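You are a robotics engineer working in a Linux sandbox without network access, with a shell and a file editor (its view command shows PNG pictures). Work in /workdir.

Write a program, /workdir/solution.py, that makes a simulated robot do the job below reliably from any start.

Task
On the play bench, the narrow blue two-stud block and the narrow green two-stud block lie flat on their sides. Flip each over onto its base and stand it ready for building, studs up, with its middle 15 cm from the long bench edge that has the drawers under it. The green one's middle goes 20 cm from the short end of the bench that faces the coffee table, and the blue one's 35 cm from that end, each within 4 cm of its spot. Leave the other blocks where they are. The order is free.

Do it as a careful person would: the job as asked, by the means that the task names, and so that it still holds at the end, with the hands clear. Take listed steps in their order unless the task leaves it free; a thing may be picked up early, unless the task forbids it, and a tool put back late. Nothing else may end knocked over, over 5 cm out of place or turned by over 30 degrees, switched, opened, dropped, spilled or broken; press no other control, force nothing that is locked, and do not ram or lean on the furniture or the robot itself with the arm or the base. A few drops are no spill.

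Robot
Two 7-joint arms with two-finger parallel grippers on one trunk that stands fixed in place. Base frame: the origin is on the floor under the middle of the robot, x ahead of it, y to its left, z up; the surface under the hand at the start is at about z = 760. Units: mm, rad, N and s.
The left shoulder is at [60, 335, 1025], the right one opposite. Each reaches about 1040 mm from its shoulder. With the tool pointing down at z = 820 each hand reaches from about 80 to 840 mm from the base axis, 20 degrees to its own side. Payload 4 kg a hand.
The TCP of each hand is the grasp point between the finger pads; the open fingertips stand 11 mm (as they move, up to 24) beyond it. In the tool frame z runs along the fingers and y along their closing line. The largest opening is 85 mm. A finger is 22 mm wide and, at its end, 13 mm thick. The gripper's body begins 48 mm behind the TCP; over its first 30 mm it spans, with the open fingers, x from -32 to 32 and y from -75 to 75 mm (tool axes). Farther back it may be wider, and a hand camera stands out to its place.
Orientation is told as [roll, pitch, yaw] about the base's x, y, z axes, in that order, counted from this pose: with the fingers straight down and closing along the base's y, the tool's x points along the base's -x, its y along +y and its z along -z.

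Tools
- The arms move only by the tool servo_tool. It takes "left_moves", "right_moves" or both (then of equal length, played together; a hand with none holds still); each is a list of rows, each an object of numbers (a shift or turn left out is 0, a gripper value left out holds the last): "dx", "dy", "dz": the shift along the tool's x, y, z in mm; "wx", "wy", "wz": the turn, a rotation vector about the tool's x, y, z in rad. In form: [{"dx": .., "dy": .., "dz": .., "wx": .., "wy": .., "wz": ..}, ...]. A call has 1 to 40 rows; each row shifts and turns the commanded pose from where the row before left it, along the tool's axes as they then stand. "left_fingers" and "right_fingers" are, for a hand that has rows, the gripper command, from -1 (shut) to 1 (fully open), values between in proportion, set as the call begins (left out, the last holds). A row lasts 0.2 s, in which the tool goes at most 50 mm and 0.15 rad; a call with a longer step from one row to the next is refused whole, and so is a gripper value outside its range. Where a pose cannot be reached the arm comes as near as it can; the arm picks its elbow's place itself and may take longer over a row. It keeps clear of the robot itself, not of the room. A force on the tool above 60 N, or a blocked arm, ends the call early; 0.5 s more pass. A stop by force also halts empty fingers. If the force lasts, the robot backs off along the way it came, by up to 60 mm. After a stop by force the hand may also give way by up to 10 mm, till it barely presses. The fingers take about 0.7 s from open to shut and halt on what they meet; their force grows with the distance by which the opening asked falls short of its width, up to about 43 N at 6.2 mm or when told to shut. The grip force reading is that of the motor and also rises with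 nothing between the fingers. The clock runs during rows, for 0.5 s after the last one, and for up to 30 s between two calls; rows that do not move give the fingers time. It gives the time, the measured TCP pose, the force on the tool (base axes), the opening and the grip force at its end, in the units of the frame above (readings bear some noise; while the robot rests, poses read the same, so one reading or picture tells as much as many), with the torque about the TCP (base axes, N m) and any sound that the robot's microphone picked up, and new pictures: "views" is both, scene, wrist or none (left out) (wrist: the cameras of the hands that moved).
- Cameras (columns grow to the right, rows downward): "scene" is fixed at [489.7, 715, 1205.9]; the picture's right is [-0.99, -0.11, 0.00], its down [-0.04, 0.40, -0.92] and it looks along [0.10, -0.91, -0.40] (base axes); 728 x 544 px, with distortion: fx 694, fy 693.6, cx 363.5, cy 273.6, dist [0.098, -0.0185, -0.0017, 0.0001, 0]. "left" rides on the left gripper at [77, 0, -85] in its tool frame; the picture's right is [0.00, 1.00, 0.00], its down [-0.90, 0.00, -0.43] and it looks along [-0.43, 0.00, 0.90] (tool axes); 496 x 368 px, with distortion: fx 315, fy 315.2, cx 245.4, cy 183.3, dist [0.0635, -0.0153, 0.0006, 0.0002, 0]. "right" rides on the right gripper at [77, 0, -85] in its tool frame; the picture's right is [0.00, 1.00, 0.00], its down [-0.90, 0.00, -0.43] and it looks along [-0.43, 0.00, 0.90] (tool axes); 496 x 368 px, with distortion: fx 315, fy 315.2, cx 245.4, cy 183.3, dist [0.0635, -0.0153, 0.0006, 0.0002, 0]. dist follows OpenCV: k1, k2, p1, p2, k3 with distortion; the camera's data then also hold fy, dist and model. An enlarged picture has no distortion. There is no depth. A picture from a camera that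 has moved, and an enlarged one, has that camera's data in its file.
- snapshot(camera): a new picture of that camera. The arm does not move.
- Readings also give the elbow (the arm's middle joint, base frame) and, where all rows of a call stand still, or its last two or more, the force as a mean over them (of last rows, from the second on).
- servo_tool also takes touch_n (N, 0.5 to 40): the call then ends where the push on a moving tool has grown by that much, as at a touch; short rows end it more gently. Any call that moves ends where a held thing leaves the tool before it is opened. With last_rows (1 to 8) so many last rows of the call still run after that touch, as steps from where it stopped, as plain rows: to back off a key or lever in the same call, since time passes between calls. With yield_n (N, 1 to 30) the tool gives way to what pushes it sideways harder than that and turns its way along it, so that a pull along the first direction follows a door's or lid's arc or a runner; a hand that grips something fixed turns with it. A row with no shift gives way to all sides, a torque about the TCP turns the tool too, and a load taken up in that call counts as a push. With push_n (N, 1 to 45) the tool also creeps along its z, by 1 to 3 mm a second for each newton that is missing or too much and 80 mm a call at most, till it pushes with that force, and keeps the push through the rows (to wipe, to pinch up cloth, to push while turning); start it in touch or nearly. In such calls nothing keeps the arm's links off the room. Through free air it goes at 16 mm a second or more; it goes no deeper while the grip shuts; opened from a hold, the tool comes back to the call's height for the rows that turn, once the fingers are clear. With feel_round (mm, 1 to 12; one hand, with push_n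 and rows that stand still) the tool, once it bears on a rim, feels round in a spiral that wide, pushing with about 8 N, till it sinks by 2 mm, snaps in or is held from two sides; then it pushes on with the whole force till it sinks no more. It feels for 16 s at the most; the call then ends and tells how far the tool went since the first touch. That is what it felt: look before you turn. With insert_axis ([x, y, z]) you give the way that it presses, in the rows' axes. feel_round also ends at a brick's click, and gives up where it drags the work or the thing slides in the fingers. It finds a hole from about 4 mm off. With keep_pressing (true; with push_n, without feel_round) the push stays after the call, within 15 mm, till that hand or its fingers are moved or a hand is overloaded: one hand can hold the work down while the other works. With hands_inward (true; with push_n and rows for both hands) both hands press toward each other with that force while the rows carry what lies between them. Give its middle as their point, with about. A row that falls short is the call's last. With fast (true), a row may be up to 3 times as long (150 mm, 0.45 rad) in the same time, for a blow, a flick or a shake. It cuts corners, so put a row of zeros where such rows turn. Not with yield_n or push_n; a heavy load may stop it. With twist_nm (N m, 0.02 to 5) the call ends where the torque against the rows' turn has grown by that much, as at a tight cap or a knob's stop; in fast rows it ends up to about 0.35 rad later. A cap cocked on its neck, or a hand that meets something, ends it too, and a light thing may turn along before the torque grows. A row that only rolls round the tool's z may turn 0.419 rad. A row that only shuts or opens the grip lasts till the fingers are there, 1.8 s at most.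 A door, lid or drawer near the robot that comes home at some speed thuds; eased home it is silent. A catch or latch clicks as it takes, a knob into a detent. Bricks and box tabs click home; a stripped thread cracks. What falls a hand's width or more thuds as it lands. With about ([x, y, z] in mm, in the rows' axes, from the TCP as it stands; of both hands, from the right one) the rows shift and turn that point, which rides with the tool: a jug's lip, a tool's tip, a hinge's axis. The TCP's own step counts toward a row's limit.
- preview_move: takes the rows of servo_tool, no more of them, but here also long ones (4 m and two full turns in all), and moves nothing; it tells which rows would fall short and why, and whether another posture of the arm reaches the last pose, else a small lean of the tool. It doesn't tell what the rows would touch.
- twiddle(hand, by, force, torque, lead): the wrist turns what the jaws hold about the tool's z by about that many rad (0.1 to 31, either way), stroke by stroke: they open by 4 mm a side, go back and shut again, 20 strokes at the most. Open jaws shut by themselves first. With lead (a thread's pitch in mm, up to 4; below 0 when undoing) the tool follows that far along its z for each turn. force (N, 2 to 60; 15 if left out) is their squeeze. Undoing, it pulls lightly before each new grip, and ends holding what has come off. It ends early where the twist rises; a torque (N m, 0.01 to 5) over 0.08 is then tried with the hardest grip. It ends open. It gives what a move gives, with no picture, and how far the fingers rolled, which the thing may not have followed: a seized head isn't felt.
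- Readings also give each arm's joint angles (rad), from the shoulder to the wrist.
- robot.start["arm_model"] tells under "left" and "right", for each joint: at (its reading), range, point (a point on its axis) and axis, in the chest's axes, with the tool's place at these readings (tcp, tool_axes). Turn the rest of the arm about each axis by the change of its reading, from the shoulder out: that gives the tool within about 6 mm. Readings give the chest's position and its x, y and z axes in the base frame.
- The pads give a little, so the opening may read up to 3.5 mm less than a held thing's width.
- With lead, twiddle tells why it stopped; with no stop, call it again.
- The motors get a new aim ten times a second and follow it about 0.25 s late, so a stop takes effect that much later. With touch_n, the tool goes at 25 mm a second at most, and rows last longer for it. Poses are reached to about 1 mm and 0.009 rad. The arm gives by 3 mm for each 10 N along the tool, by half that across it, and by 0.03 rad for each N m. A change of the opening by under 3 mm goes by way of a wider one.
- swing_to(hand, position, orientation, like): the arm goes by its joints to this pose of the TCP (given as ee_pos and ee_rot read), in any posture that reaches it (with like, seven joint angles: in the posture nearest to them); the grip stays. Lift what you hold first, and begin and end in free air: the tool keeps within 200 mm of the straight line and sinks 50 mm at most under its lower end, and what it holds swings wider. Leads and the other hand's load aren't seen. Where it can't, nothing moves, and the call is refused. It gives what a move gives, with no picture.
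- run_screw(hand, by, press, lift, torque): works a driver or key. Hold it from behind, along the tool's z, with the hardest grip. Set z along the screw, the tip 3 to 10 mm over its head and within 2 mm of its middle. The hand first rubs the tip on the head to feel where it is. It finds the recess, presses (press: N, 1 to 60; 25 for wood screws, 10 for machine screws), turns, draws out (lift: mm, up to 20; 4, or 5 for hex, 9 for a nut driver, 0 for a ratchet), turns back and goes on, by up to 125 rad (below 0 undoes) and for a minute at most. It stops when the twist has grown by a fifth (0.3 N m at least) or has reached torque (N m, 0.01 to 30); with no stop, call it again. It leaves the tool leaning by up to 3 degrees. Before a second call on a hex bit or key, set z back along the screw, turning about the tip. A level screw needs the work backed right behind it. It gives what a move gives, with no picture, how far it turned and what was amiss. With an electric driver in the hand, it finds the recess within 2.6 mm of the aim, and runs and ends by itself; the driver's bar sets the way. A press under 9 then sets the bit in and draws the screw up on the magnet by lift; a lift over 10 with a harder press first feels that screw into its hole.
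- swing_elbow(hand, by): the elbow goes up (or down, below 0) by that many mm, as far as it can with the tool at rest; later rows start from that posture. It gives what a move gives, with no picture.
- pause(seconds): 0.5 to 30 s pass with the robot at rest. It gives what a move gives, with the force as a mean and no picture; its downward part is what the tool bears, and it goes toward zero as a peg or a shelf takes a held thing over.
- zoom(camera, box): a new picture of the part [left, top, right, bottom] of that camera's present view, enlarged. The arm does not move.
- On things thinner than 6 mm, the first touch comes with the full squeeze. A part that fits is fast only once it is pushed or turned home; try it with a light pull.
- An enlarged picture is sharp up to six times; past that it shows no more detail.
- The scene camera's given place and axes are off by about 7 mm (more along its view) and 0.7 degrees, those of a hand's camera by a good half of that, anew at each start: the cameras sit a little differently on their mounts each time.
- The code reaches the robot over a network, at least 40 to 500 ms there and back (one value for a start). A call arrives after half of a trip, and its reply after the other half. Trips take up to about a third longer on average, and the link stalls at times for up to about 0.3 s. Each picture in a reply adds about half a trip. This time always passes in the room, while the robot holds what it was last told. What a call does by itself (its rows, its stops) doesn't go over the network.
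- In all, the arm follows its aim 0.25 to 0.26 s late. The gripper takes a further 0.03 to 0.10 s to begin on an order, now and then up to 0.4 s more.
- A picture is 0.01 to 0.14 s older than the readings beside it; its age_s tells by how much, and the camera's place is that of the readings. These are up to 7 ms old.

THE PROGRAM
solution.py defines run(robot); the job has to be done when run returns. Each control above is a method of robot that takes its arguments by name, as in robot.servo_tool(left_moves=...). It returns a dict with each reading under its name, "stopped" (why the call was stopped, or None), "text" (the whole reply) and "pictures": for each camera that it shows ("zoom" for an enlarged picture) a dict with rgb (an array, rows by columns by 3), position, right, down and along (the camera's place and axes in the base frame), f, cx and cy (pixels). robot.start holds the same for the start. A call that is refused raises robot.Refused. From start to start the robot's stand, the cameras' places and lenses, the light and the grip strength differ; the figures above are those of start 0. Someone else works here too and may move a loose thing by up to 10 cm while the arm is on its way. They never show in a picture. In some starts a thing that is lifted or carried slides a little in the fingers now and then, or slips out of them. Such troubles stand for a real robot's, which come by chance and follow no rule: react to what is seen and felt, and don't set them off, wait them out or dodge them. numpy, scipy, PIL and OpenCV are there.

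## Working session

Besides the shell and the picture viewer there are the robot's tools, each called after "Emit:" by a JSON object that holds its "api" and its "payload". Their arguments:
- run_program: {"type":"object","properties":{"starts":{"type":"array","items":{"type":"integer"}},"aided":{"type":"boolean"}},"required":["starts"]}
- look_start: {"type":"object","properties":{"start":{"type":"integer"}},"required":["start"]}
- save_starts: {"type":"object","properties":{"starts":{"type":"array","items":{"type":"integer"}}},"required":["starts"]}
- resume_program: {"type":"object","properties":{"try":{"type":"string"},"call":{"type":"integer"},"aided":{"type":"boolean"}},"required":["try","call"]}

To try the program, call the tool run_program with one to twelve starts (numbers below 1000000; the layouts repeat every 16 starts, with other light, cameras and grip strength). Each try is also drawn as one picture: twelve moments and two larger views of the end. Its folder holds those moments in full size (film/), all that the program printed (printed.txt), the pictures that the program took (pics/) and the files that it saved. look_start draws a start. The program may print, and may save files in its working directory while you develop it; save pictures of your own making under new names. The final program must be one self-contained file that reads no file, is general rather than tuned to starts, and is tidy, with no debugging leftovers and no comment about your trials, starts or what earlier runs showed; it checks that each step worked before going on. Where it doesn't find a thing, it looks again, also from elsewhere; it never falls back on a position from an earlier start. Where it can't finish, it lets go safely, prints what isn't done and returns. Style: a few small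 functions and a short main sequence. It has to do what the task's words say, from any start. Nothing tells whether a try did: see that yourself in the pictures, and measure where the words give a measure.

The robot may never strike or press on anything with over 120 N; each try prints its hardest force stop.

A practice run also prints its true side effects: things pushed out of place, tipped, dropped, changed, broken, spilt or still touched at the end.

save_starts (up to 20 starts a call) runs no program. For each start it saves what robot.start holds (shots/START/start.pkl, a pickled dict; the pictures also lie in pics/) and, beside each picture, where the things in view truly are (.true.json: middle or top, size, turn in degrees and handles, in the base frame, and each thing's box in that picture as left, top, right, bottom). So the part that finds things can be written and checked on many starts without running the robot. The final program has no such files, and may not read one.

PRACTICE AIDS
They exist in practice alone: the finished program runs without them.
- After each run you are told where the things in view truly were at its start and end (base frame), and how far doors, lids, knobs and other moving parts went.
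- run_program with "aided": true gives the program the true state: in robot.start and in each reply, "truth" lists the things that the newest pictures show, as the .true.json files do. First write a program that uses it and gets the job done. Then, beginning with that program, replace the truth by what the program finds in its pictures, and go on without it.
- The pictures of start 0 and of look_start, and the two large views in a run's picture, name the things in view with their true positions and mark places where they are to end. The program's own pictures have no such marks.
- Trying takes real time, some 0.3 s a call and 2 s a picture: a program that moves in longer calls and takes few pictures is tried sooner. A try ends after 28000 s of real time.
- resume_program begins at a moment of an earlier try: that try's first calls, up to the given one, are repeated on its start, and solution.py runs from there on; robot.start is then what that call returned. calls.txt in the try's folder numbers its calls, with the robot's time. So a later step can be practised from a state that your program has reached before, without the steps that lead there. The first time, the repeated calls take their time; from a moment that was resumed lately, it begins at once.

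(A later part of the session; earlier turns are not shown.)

View /workdir/pics/all_scene.png

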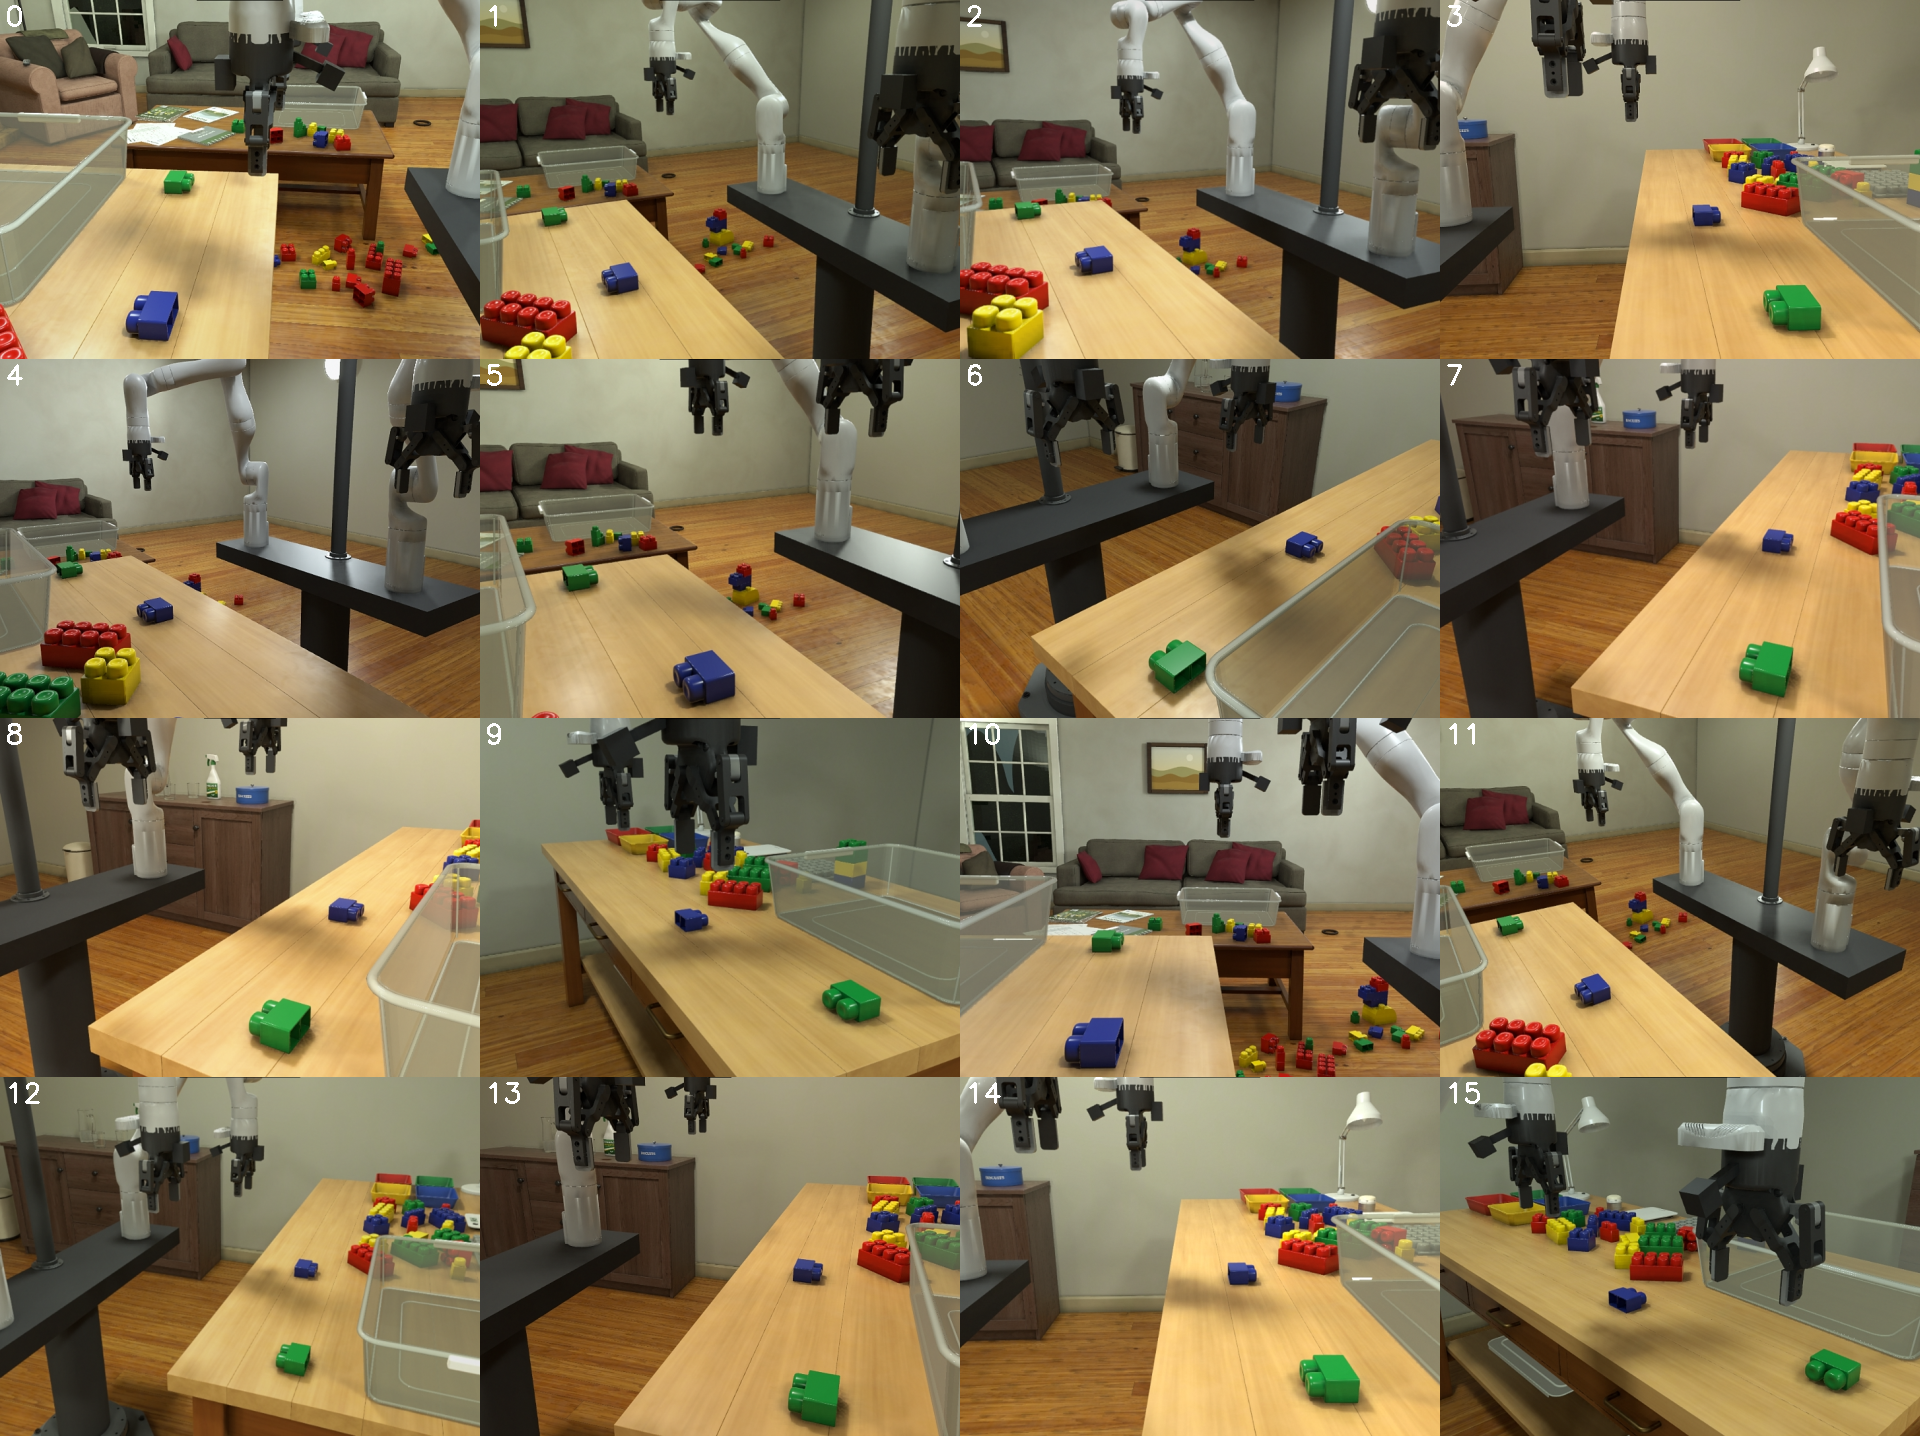

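View /workdir/pics/all_left.png

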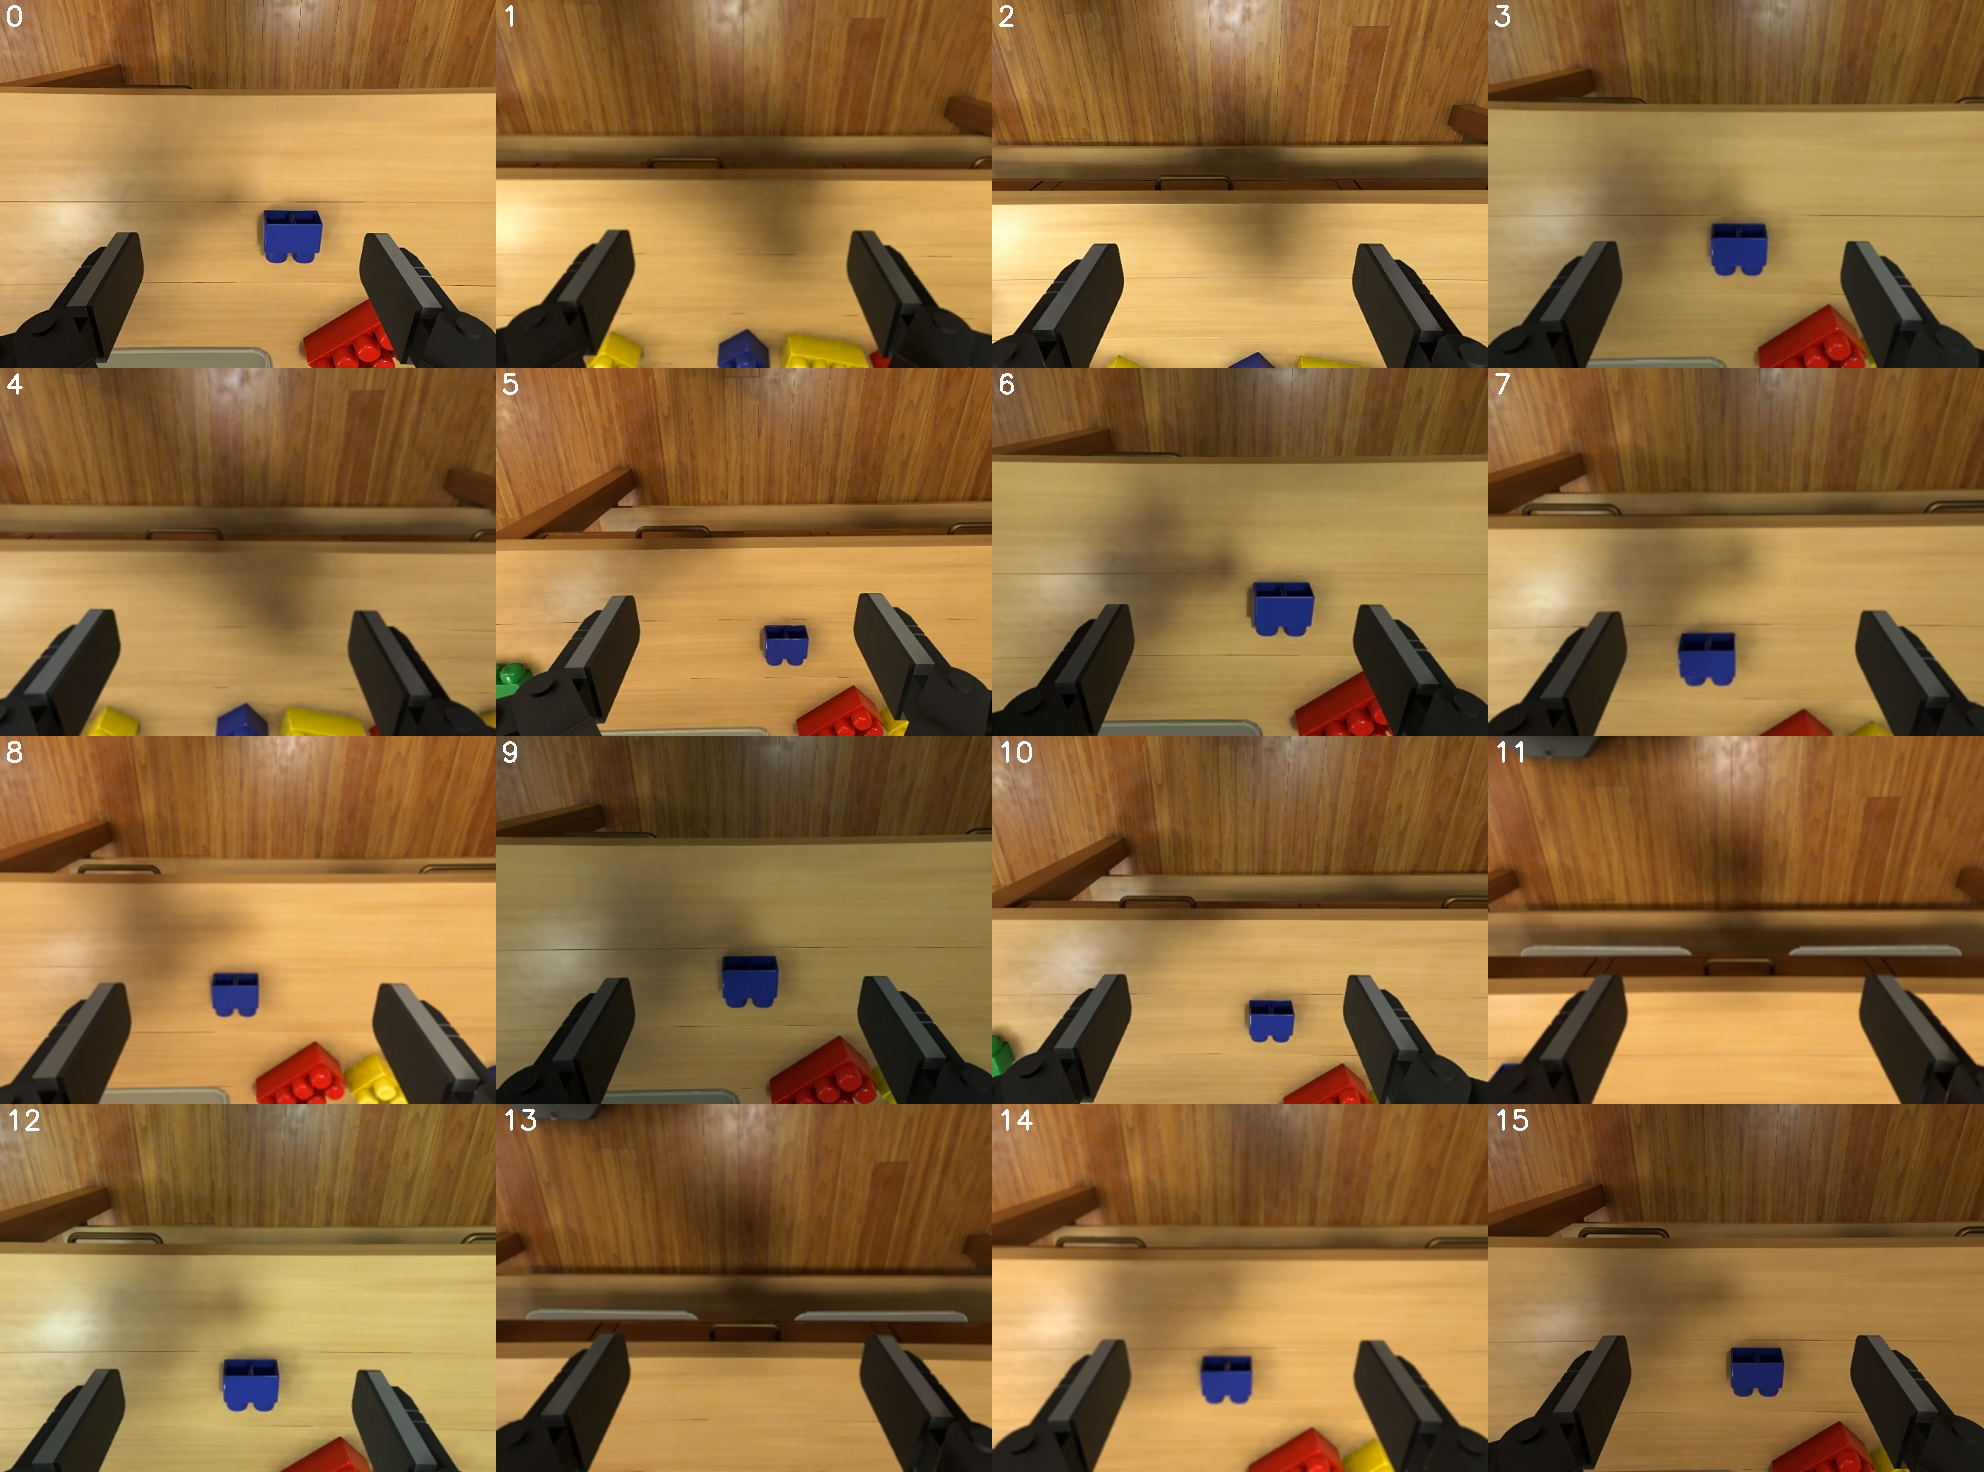

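View /workdir/pics/all_right.png

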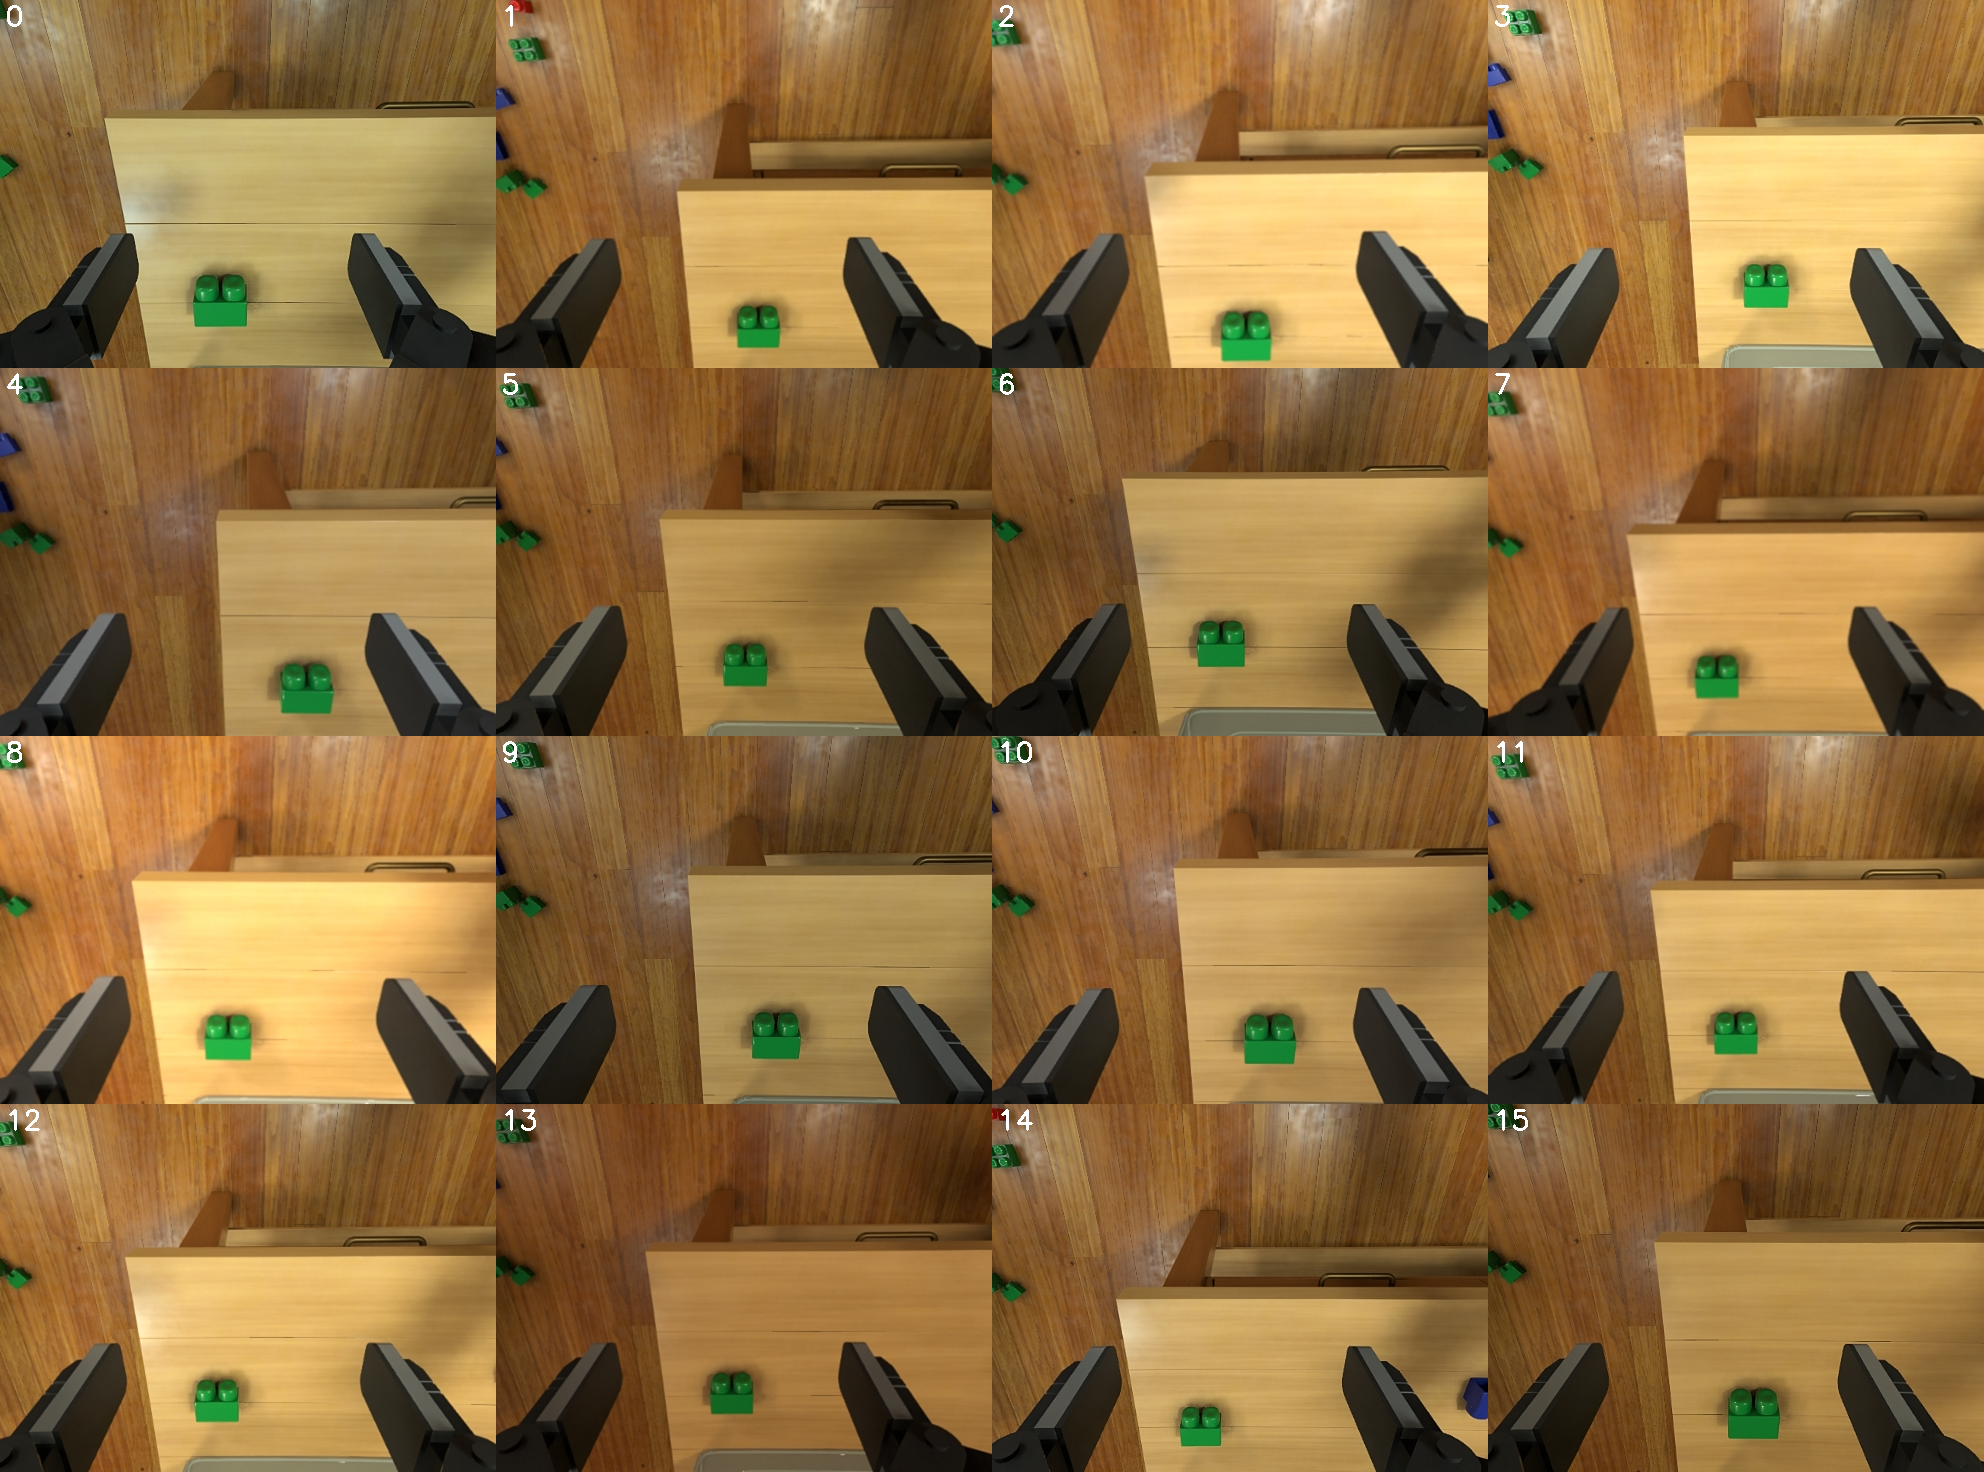

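```bash
cd /workdir; python -c "
import pickle,json
for s in range(16):
    d=pickle.load(open(f'shots/{s}/start.pkl','rb'))
    print(s,d['left_ee_pos'],d['right_ee_pos'],d['pictures']['scene']['position'],d['chest position'])
    seen={}
    for c in ('scene','left','right'):
        for t in json.load(open(f'shots/{s}/pics/000_{c}.true.json'))['things']:
            k=(t['name'],tuple(t['centre']))
            seen.setdefault(k,[{a:b for a,b in t.items() if a in('size','yaw','tilt','foot_top_z','handles')},[]])
            if 'box' in t: seen[k][1].append(c)
    for k,v in seen.items(): print('   ',k,v)
"
```

```text
0 [519.8, 158.8, 1003.3] [501.2, -210.6, 983.2] [ 489.7  715.  1205.9] [-0.1, 0.1, 1024.6]
    ('two-stud block', (664.0, 210.0, 776.0)) [{'size': [66.0, 33.0, 58.0], 'yaw': -90.0, 'tilt': 90, 'foot_top_z': [760.0, 793.0]}, ['scene', 'left']]
    ('two-stud block', (726.0, -240.0, 776.0)) [{'size': [66.0, 33.0, 58.0], 'yaw': -90.0, 'tilt': 90, 'foot_top_z': [760.0, 793.0]}, ['scene', 'right']]
    ('eight-stud block', (833.0, 310.0, 789.0)) [{'size': [132.0, 66.0, 58.0], 'yaw': -47.0, 'tilt': 0, 'foot_top_z': [760.0, 818.0]}, ['scene', 'left']]
    ('right bench drawer', (723.0, 25.0, 632.0)) [{'handles': [[510.0, 25.0, 655.0]]}, ['left', 'right']]
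1 [445.0, 607.9, 1056.9] [439.7, -319.5, 1044.9] [ 908.4 1018.9 1204.2] [0.0, -0.1, 1024.7]
    ('two-stud block', (714.0, 160.0, 776.0)) [{'size': [66.0, 33.0, 58.0], 'yaw': -90.0, 'tilt': 90, 'foot_top_z': [760.0, 793.0]}, ['scene']]
    ('two-stud block', (776.0, -290.0, 776.0)) [{'size': [66.0, 33.0, 58.0], 'yaw': -90.0, 'tilt': 90, 'foot_top_z': [760.0, 793.0]}, ['scene', 'right']]
2 [423.2, 634.0, 1041.2] [483.9, -246.8, 989.4] [ 916.1 1069.2 1099.7] [-0.1, -0.0, 1024.8]
    ('two-stud block', (714.0, 210.0, 776.0)) [{'size': [66.0, 33.0, 58.0], 'yaw': -90.0, 'tilt': 90, 'foot_top_z': [760.0, 793.0]}, ['scene']]
    ('two-stud block', (776.0, -240.0, 776.0)) [{'size': [66.0, 33.0, 58.0], 'yaw': -90.0, 'tilt': 90, 'foot_top_z': [760.0, 793.0]}, ['scene', 'right']]
3 [504.9, 200.6, 1001.0] [461.6, -286.9, 1059.7] [ 555.6 -791.3 1055.8] [0.1, -0.0, 1024.9]
    ('two-stud block', (664.0, 210.0, 776.0)) [{'size': [66.0, 33.0, 58.0], 'yaw': -90.0, 'tilt': 90, 'foot_top_z': [760.0, 793.0]}, ['scene', 'left']]
    ('two-stud block', (726.0, -240.0, 776.0)) [{'size': [66.0, 33.0, 58.0], 'yaw': -90.0, 'tilt': 90, 'foot_top_z': [760.0, 793.0]}, ['scene', 'right']]
    ('eight-stud block', (833.0, 310.0, 789.0)) [{'size': [132.0, 66.0, 58.0], 'yaw': -47.0, 'tilt': 0, 'foot_top_z': [760.0, 818.0]}, ['scene', 'left']]
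4 [442.9, 608.2, 1059.2] [508.6, -366.9, 999.0] [1062.7  972.3 1125.6] [0.0, 0.0, 1024.8]
    ('two-stud block', (714.0, 160.0, 776.0)) [{'size': [66.0, 33.0, 58.0], 'yaw': -90.0, 'tilt': 90, 'foot_top_z': [760.0, 793.0]}, ['scene']]
    ('two-stud block', (776.0, -290.0, 776.0)) [{'size': [66.0, 33.0, 58.0], 'yaw': -90.0, 'tilt': 90, 'foot_top_z': [760.0, 793.0]}, ['scene', 'right']]
5 [436.9, 144.1, 1072.4] [485.7, -244.1, 1058.7] [ 931.7  688.8 1103. ] [-0.0, -0.1, 1024.9]
    ('two-stud block', (714.0, 210.0, 776.0)) [{'size': [66.0, 33.0, 58.0], 'yaw': -90.0, 'tilt': 90, 'foot_top_z': [760.0, 793.0]}, ['scene', 'left']]
    ('two-stud block', (776.0, -240.0, 776.0)) [{'size': [66.0, 33.0, 58.0], 'yaw': -90.0, 'tilt': 90, 'foot_top_z': [760.0, 793.0]}, ['scene', 'left', 'right']]
6 [518.8, 161.5, 991.4] [498.2, -217.0, 1036.6] [1065.9 -559.  1218. ] [-0.0, 0.1, 1024.8]
    ('two-stud block', (664.0, 210.0, 776.0)) [{'size': [66.0, 33.0, 58.0], 'yaw': -90.0, 'tilt': 90, 'foot_top_z': [760.0, 793.0]}, ['scene', 'left']]
    ('two-stud block', (726.0, -240.0, 776.0)) [{'size': [66.0, 33.0, 58.0], 'yaw': -90.0, 'tilt': 90, 'foot_top_z': [760.0, 793.0]}, ['scene', 'right']]
    ('eight-stud block', (833.0, 310.0, 789.0)) [{'size': [132.0, 66.0, 58.0], 'yaw': -47.0, 'tilt': 0, 'foot_top_z': [760.0, 818.0]}, ['scene', 'left']]
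    ('right bench drawer', (723.0, 25.0, 632.0)) [{'handles': [[510.0, 25.0, 655.0]]}, ['left', 'right']]
7 [507.6, 194.4, 982.3] [476.1, -262.4, 1043.0] [ 847.6 -788.  1142.8] [-0.0, -0.0, 1024.8]
    ('two-stud block', (714.0, 160.0, 776.0)) [{'size': [66.0, 33.0, 58.0], 'yaw': -90.0, 'tilt': 90, 'foot_top_z': [760.0, 793.0]}, ['scene', 'left']]
    ('two-stud block', (776.0, -290.0, 776.0)) [{'size': [66.0, 33.0, 58.0], 'yaw': -90.0, 'tilt': 90, 'foot_top_z': [760.0, 793.0]}, ['scene', 'right']]
    ('eight-stud block', (883.0, 260.0, 789.0)) [{'size': [132.0, 66.0, 58.0], 'yaw': -47.0, 'tilt': 0, 'foot_top_z': [760.0, 818.0]}, ['scene', 'left']]
8 [494.1, 226.8, 1064.2] [499.8, -213.8, 1038.2] [ 991.5 -687.3 1110. ] [0.1, 0.0, 1024.9]
    ('two-stud block', (714.0, 210.0, 776.0)) [{'size': [66.0, 33.0, 58.0], 'yaw': -90.0, 'tilt': 90, 'foot_top_z': [760.0, 793.0]}, ['scene', 'left']]
    ('two-stud block', (776.0, -240.0, 776.0)) [{'size': [66.0, 33.0, 58.0], 'yaw': -90.0, 'tilt': 90, 'foot_top_z': [760.0, 793.0]}, ['scene', 'right']]
9 [504.8, 201.7, 1006.5] [461.3, -287.4, 1037.2] [ 270.9 -711.2 1128.8] [-0.1, 0.2, 1024.8]
    ('two-stud block', (664.0, 210.0, 776.0)) [{'size': [66.0, 33.0, 58.0], 'yaw': -90.0, 'tilt': 90, 'foot_top_z': [760.0, 793.0]}, ['scene', 'left']]
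    ('two-stud block', (726.0, -240.0, 776.0)) [{'size': [66.0, 33.0, 58.0], 'yaw': -90.0, 'tilt': 90, 'foot_top_z': [760.0, 793.0]}, ['scene', 'right']]
    ('eight-stud block', (833.0, 310.0, 789.0)) [{'size': [132.0, 66.0, 58.0], 'yaw': -47.0, 'tilt': 0, 'foot_top_z': [760.0, 818.0]}, ['scene', 'left']]
10 [445.9, 112.4, 1056.1] [531.7, -332.8, 1009.7] [ 608.7  704.3 1041. ] [0.0, 0.1, 1024.8]
    ('two-stud block', (714.0, 160.0, 776.0)) [{'size': [66.0, 33.0, 58.0], 'yaw': -90.0, 'tilt': 90, 'foot_top_z': [760.0, 793.0]}, ['scene', 'left']]
    ('two-stud block', (776.0, -290.0, 776.0)) [{'size': [66.0, 33.0, 58.0], 'yaw': -90.0, 'tilt': 90, 'foot_top_z': [760.0, 793.0]}, ['scene', 'left', 'right']]
11 [327.3, 554.2, 1055.6] [485.8, -244.1, 1053.1] [ 964.3  918.4 1277.7] [0.1, 0.0, 1024.9]
    ('two-stud block', (714.0, 210.0, 776.0)) [{'size': [66.0, 33.0, 58.0], 'yaw': -90.0, 'tilt': 90, 'foot_top_z': [760.0, 793.0]}, ['scene', 'left']]
    ('two-stud block', (776.0, -240.0, 776.0)) [{'size': [66.0, 33.0, 58.0], 'yaw': -90.0, 'tilt': 90, 'foot_top_z': [760.0, 793.0]}, ['scene', 'right']]
12 [522.1, 150.8, 997.6] [483.9, -247.7, 1061.7] [  926.9 -1088.4  1320.1] [0.1, 0.0, 1024.7]
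    ('two-stud block', (714.0, 160.0, 776.0)) [{'size': [66.0, 33.0, 58.0], 'yaw': -90.0, 'tilt': 90, 'foot_top_z': [760.0, 793.0]}, ['scene', 'left']]
    ('two-stud block', (776.0, -290.0, 776.0)) [{'size': [66.0, 33.0, 58.0], 'yaw': -90.0, 'tilt': 90, 'foot_top_z': [760.0, 793.0]}, ['scene', 'right']]
    ('eight-stud block', (883.0, 260.0, 789.0)) [{'size': [132.0, 66.0, 58.0], 'yaw': -47.0, 'tilt': 0, 'foot_top_z': [760.0, 818.0]}, ['scene', 'left']]
13 [326.3, 554.1, 1051.4] [491.9, -231.3, 1063.3] [ 808.8 -744.8 1132.9] [-0.2, -0.0, 1025.0]
    ('two-stud block', (714.0, 210.0, 776.0)) [{'size': [66.0, 33.0, 58.0], 'yaw': -90.0, 'tilt': 90, 'foot_top_z': [760.0, 793.0]}, ['scene']]
    ('two-stud block', (776.0, -240.0, 776.0)) [{'size': [66.0, 33.0, 58.0], 'yaw': -90.0, 'tilt': 90, 'foot_top_z': [760.0, 793.0]}, ['scene', 'right']]
14 [494.6, 225.6, 1014.0] [421.7, -183.3, 1066.8] [ 611.5 -791.8 1087.8] [-0.0, 0.0, 1024.7]
    ('two-stud block', (714.0, 210.0, 776.0)) [{'size': [66.0, 33.0, 58.0], 'yaw': -90.0, 'tilt': 90, 'foot_top_z': [760.0, 793.0]}, ['scene', 'left', 'right']]
    ('two-stud block', (776.0, -240.0, 776.0)) [{'size': [66.0, 33.0, 58.0], 'yaw': -90.0, 'tilt': 90, 'foot_top_z': [760.0, 793.0]}, ['scene', 'right']]
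15 [512.0, 182.0, 1011.1] [522.1, -270.4, 997.7] [ 131.8 -572.7 1174.8] [-0.2, 0.1, 1024.7]
    ('two-stud block', (714.0, 210.0, 776.0)) [{'size': [66.0, 33.0, 58.0], 'yaw': -90.0, 'tilt': 90, 'foot_top_z': [760.0, 793.0]}, ['scene', 'left']]
    ('two-stud block', (776.0, -240.0, 776.0)) [{'size': [66.0, 33.0, 58.0], 'yaw': -90.0, 'tilt': 90, 'foot_top_z': [760.0, 793.0]}, ['scene', 'right']]
    ('eight-stud block', (883.0, 310.0, 789.0)) [{'size': [132.0, 66.0, 58.0], 'yaw': -47.0, 'tilt': 0, 'foot_top_z': [760.0, 818.0]}, ['scene', 'left']]
```

```bash
cd /workdir; cat > solution.py <<'EOF'
import numpy as np, pickle
from scipy.spatial.transform import Rotation as Ro
R0=np.diag([-1.,1,-1])
def pose(r,h): return np.array(r[h+'_ee_pos']), Ro.from_euler('xyz',r[h+'_ee_rot']).as_matrix()@R0
def rows(p,R,p1,R1):
    w=Ro.from_matrix(R.T@R1).as_rotvec()
    n=int(max(1,np.ceil(np.linalg.norm(p1-p)/40),np.ceil(np.linalg.norm(w)/0.14)))
    out=[]
    for i in range(n):
        Ri=R@Ro.from_rotvec(w*i/n).as_matrix()
        d=Ri.T@(p1-p)/n
        out.append(dict(zip(('dx','dy','dz','wx','wy','wz'),map(float,[*d,*(w/n)]))))
    return out
def run(robot):
    r=robot.start; log=[]
    p,R=pose(r,'left')
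    r=robot.servo_tool(left_moves=rows(p,R,np.array([560.,200,880]),R0),views='both'); log.append(r); print(r['text'])
    log.append(robot.zoom(camera='scene',box=[150,0,550,400])); print(log[-1]['text'])
    p,R=pose(r,'left')
    R1=Ro.from_euler('z',np.pi/2).as_matrix()@R0
    r=robot.servo_tool(left_moves=rows(p,R,np.array([560.,200,880]),R1),left_fingers=0.55,views='both'); log.append(r); print(r['text'])
    log.append(robot.zoom(camera='scene',box=[150,0,550,400]))
    p,R=pose(r,'left')
    R1=Ro.from_euler('z',np.pi*0.999).as_matrix()@R0
    r=robot.servo_tool(left_moves=rows(p,R,np.array([560.,200,880]),R1),views='both'); log.append(r); print(r['text'])
    log.append(robot.zoom(camera='scene',box=[150,0,550,400]))
    log.append(robot.zoom(camera='left',box=[150,100,350,300])); print(log[-1]['text'], {k:v for k,v in log[-1]['pictures']['zoom'].items() if k!='rgb'})
    p,R=pose(r,'left')
    R2=Ro.from_euler('y',0.8).as_matrix()@R1
    q=robot.preview_move(left_moves=rows(p,R,np.array([700.,200,800]),R2)); print(q)
    R2=Ro.from_euler('y',-0.8).as_matrix()@R1
    q=robot.preview_move(left_moves=rows(p,R,np.array([700.,200,800]),R2)); print(q)
    R2=Ro.from_euler('z',-1.5).as_matrix()@R0
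    p,R=pose(r,'right')
    q=robot.preview_move(right_moves=rows(p,R,p,Ro.from_euler('z',1.5).as_matrix()@R0)); print(q)
    pickle.dump(log,open('log.pkl','wb'))
EOF
```

```text
(no output)
```

Emit:
{"api": "run_program", "payload": {"starts": [0], "aided": true}}

```text
start 0: the program ran to its end; ended at 11 s after 10 calls; force stops 0; side effects: none; picture: runs/002_start0/film.png
truly, at the start (base frame, mm): two-stud block middle [664.0, 210.0, 776.0], turned -90.0 degrees; two-stud block middle [726.0, -240.0, 776.0], turned -90.0 degrees; eight-stud block middle [833.0, 310.0, 789.0], turned -47.0 degrees; right bench drawer middle [723.0, 25.0, 632.0], slid to 0.0 (shut 0.0, open 360.0)
truly, at the end (base frame, mm): two-stud block middle [664.0, 210.0, 776.0], turned -90.0 degrees; two-stud block middle [726.0, -240.0, 776.0], turned -90.0 degrees; eight-stud block middle [833.0, 310.0, 789.0], turned -47.0 degrees; right bench drawer middle [723.0, 25.0, 632.0], slid to 0.0 (shut 0.0, open 360.0)
truly, parts that move: right bench drawer slides from 0 (shut) to 360 (open) mm: 0 at the start, 0 to 0 on the way, 0 at the end
der); short by 16.0 mm and 0.087 rad; no clear posture reaches the last pose from here)', 'truth': [{'name': 'two-stud block', 'centre': [664.0, 210.0, 776.0], 'size': [66.0, 33.0, 58.0], 'yaw': -90.0, 'tilt': 90, 'foot_top_z': [760.0, 793.0]}, {'name': 'two-stud block', 'centre': [726.0, -240.0, 776.0], 'size': [66.0, 33.0, 58.0], 'yaw': -90.0, 'tilt': 90, 'foot_top_z': [760.0, 793.0]}, {'name': 'eight-stud block', 'centre': [833.0, 310.0, 789.0], 'size': [132.0, 66.0, 58.0], 'yaw': -47.0, 'tilt': 0, 'foot_top_z': [760.0, 818.0]}, {'name': 'right bench drawer', 'centre': [723.0, 25.0, 632.0], 'handles':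 [[510.0, 25.0, 655.0]], 'moves': 'slides', 'axis': [-1.0, 0.0, 0.0], 'now': 0.0, 'shut_open': [0.0, 360.0]}], 'pictures': {}}
{'stopped': None, 'text': 'every row is in reach', 'every row is in reach': '', 'truth': [{'name': 'two-stud block', 'centre': [664.0, 210.0, 776.0], 'size': [66.0, 33.0, 58.0], 'yaw': -90.0, 'tilt': 90, 'foot_top_z': [760.0, 793.0]}, {'name': 'two-stud block', 'centre': [726.0, -240.0, 776.0], 'size': [66.0, 33.0, 58.0], 'yaw': -90.0, 'tilt': 90, 'foot_top_z': [760.0, 793.0]}, {'name': 'eight-stud block', 'centre': [833.0, 310.0, 789.0], 'size': [132.0, 66.0, 58.0], 'yaw': -47.0, 'tilt': 0, 'foot_top_z': [760.0, 818.0]}, {'name': 'right bench drawer', 'centre': [723.0, 25.0, 632.0], 'handles': [[510.0, 25.0, 655.0]], 'moves': 'slides', 'axis': [-1.0, 0.0, 0.0], 'now': 0.0, 'shut_open': [0.0, 360.0]}], 'pictures': {}}
{'stopped': None, 'text': 'right hand would fall short: row 10, 11 (row 10: joint 6, 7 at its end (1 is at the shoulder); short by 1.0 mm and 0.122 rad; another posture of the arm reaches the last pose)', 'right hand would fall short': 'row 10, 11 (row 10: joint 6, 7 at its end (1 is at the shoulder); short by 1.0 mm and 0.122 rad; another posture of the arm reaches the last pose)', 'truth': [{'name': 'two-stud block', 'centre': [664.0, 210.0, 776.0], 'size': [66.0, 33.0, 58.0], 'yaw': -90.0, 'tilt': 90, 'foot_top_z': [760.0, 793.0]}, {'name': 'two-stud block', 'centre': [726.0, -240.0, 776.0], 'size': [66.0, 33.0, 58.0], 'yaw': -90.0, 'tilt': 90, 'foot_top_z': [760.0, 793.0]}, {'name': 'eight-stud block', 'centre': [833.0, 310.0, 789.0], 'size': [132.0, 66.0, 58.0], 'yaw': -47.0, 'tilt': 0, 'foot_top_z': [760.0, 818.0]}, {'name': 'right bench drawer', 'centre': [723.0, 25.0, 632.0], 'handles': [[510.0, 25.0, 655.0]], 'moves': 'slides',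 'axis': [-1.0, 0.0, 0.0], 'now': 0.0, 'shut_open': [0.0, 360.0]}], 'pictures': {}}
```

```bash
cd /workdir; ls -R runs; cut -c1-420 runs/002_start0/printed.txt; cat runs/002_start0/calls.txt | cut -c1-200
```

```text
runs:
002_start0

runs/002_start0:
calls.txt
film
film.png
log.pkl
pics
printed.txt
solution.py

runs/002_start0/film:
00_0s.png
01_0s.png
02_1s.png
03_1s.png
04_1s.png
05_5s.png
06_5s.png
07_9s.png
08_9s.png
09_9s.png
10_11s.png
11_11s.png

runs/002_start0/pics:
000_left.json
000_left.png
000_right.json
000_right.png
000_scene.json
000_scene.png
001_left.json
001_left.png
001_scene.json
001_scene.png
002_zoom.json
002_zoom.png
003_left.json
003_left.png
003_scene.json
003_scene.png
004_zoom.json
004_zoom.png
005_left.json
005_left.png
005_scene.json
005_scene.png
006_zoom.json
006_zoom.png
007_zoom.json
007_zoom.png
time_s: 1.5
left_ee_pos: [560.4, 200.1, 882.0]
left_ee_rot: [-0.002, 0.002, -0.002]
left_wrist_force: [-0.4, 0.1, 0.3]
left_moment: [0.03, 0.0, -0.03]
left_finger_gap: 85.3
left_finger_force: 0.0
left_joint angles: [-0.051, 0.71, -0.52, 1.482, 0.38, 1.052, 2.588]
left_elbow: [333.4, 350.1, 1344.6]
right_ee_pos: [501.2, -210.6, 983.3]
right_ee_rot: [0.0, -0.002, -0.002]
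right_wrist_force: [-0.1, 0.5, 0.3]
right_moment: [0.01, -0.05, -0.03]
right_finger_gap: 85.1
right_finger_force: 0.1
right_joint angles: [-0.286, 0.553, -0.88, 1.532, 0.44, 1.262, 2.485]
right_elbow: [263.7, -400.7, 1386.5]
left joints allow a turn about the tool's z of: [0.873, -6.283]
chest position: [-0.1, 0.1, 1024.6]
chest axes: [[1.0, 0.0, 0.0], [0.0, 1.0, 0.0], [0.0, 0.0, 1.0]]
1.37 times; it has an f, cx and cy of its own
time_s: 5.2
left_ee_pos: [559.8, 199.7, 877.7]
left_ee_rot: [-0.002, -0.003, 1.576]
left_wrist_force: [0.0, 0.3, 0.0]
left_moment: [0.02, -0.03, 0.0]
left_finger_gap: 66.3
left_finger_force: 0.1
left_joint angles: [0.194, 0.653, -0.099, 1.503, 0.077, 0.988, 1.25]
left_elbow: [307.9, 285.0, 1360.6]
right_ee_pos: [501.2, -210.6, 983.2]
right_ee_rot: [0.0, -0.002, -0.002]
right_wrist_force: [-0.4, -0.4, 0.6]
right_moment: [0.04, 0.02, 0.0]
right_finger_gap: 85.1
right_finger_force: 0.0
right_joint angles: [-0.286, 0.553, -0.88, 1.532, 0.44, 1.262, 2.485]
right_elbow: [263.7, -400.7, 1386.5]
left joints allow a turn about the tool's z of: [2.443, -5.236]
chest position: [-0.1, 0.1, 1024.6]
chest axes: [[1.0, 0.0, 0.0], [0.0, 1.0, 0.0], [0.0, 0.0, 1.0]]
time_s: 9.0
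left_ee_pos: [559.1, 199.9, 879.4]
left_ee_rot: [0.005, 0.002, 3.138]
left_wrist_force: [0.0, -0.6, -0.1]
left_moment: [-0.01, -0.01, -0.01]
left_finger_gap: 66.3
left_finger_force: 0.0
left_joint angles: [0.424, 0.649, 0.284, 1.518, -0.208, 1.0, -0.077]
left_elbow: [293.7, 227.8, 1357.9]
right_ee_pos: [501.2, -210.5, 983.2]
right_ee_rot: [0.0, -0.002, -0.002]
right_wrist_force: [-0.4, -0.7, 0.7]
right_moment: [0.0, -0.01, 0.03]
right_finger_gap: 85.1
right_finger_force: 0.0
right_joint angles: [-0.286, 0.553, -0.88, 1.532, 0.44, 1.262, 2.485]
right_elbow: [263.7, -400.7, 1386.5]
left joints allow a turn about the tool's z of: [4.014, -3.665]
chest position: [-0.1, 0.1, 1024.6]
chest axes: [[1.0, 0.0, 0.0], [0.0, 1.0, 0.0], [0.0, 0.0, 1.0]]
1.86 times; it has an f, cx and cy of its own {'position': array([636.1, 200.6, 963.8]), 'right': array([-0.006 , -1.    ,  0.0045]), 'down': array([-0.9029,  0.0073,  0.4298]), 'along': array([-0.4298, -0.0015, -0.9029]), 'f': 585.3, 'cx': 239.5, 'cy': 154.0, 'age_s': 0.048}
{'stopped': None, 'text': 'left hand would fall short: row 4, 5, 6 (row 4: joint 6 at its end (1 is at the shoulder); short by 16.0 mm and 0.087 rad; no clear posture reaches the last pose from here)', 'left hand would fall short': 'row 4, 5, 6 (row 4: joint 6 at its end (1 is at the shoulder); short by 16.0 mm and 0.087 rad; no clear posture reaches the last pose from here)', 'truth': [{'name': 'two-stud block', 'ce
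{'stopped': None, 'text': 'every row is in reach', 'every row is in reach': '', 'truth': [{'name': 'two-stud block', 'centre': [664.0, 210.0, 776.0], 'size': [66.0, 33.0, 58.0], 'yaw': -90.0, 'tilt': 90, 'foot_top_z': [760.0, 793.0]}, {'name': 'two-stud block', 'centre': [726.0, -240.0, 776.0], 'size': [66.0, 33.0, 58.0], 'yaw': -90.0, 'tilt': 90, 'foot_top_z': [760.0, 793.0]}, {'name': 'eight-stud block', 'centre': 
{'stopped': None, 'text': 'right hand would fall short: row 10, 11 (row 10: joint 6, 7 at its end (1 is at the shoulder); short by 1.0 mm and 0.122 rad; another posture of the arm reaches the last pose)', 'right hand would fall short': 'row 10, 11 (row 10: joint 6, 7 at its end (1 is at the shoulder); short by 1.0 mm and 0.122 rad; another posture of the arm reaches the last pose)', 'truth': [{'name': 'two-stud block
1 1.5 s servo_tool
2 1.9 s zoom
3 5.2 s servo_tool
4 5.7 s zoom
5 9.0 s servo_tool
6 9.5 s zoom
7 9.8 s zoom
8 10.2 s preview_move
9 10.4 s preview_move
10 10.7 s preview_move
```

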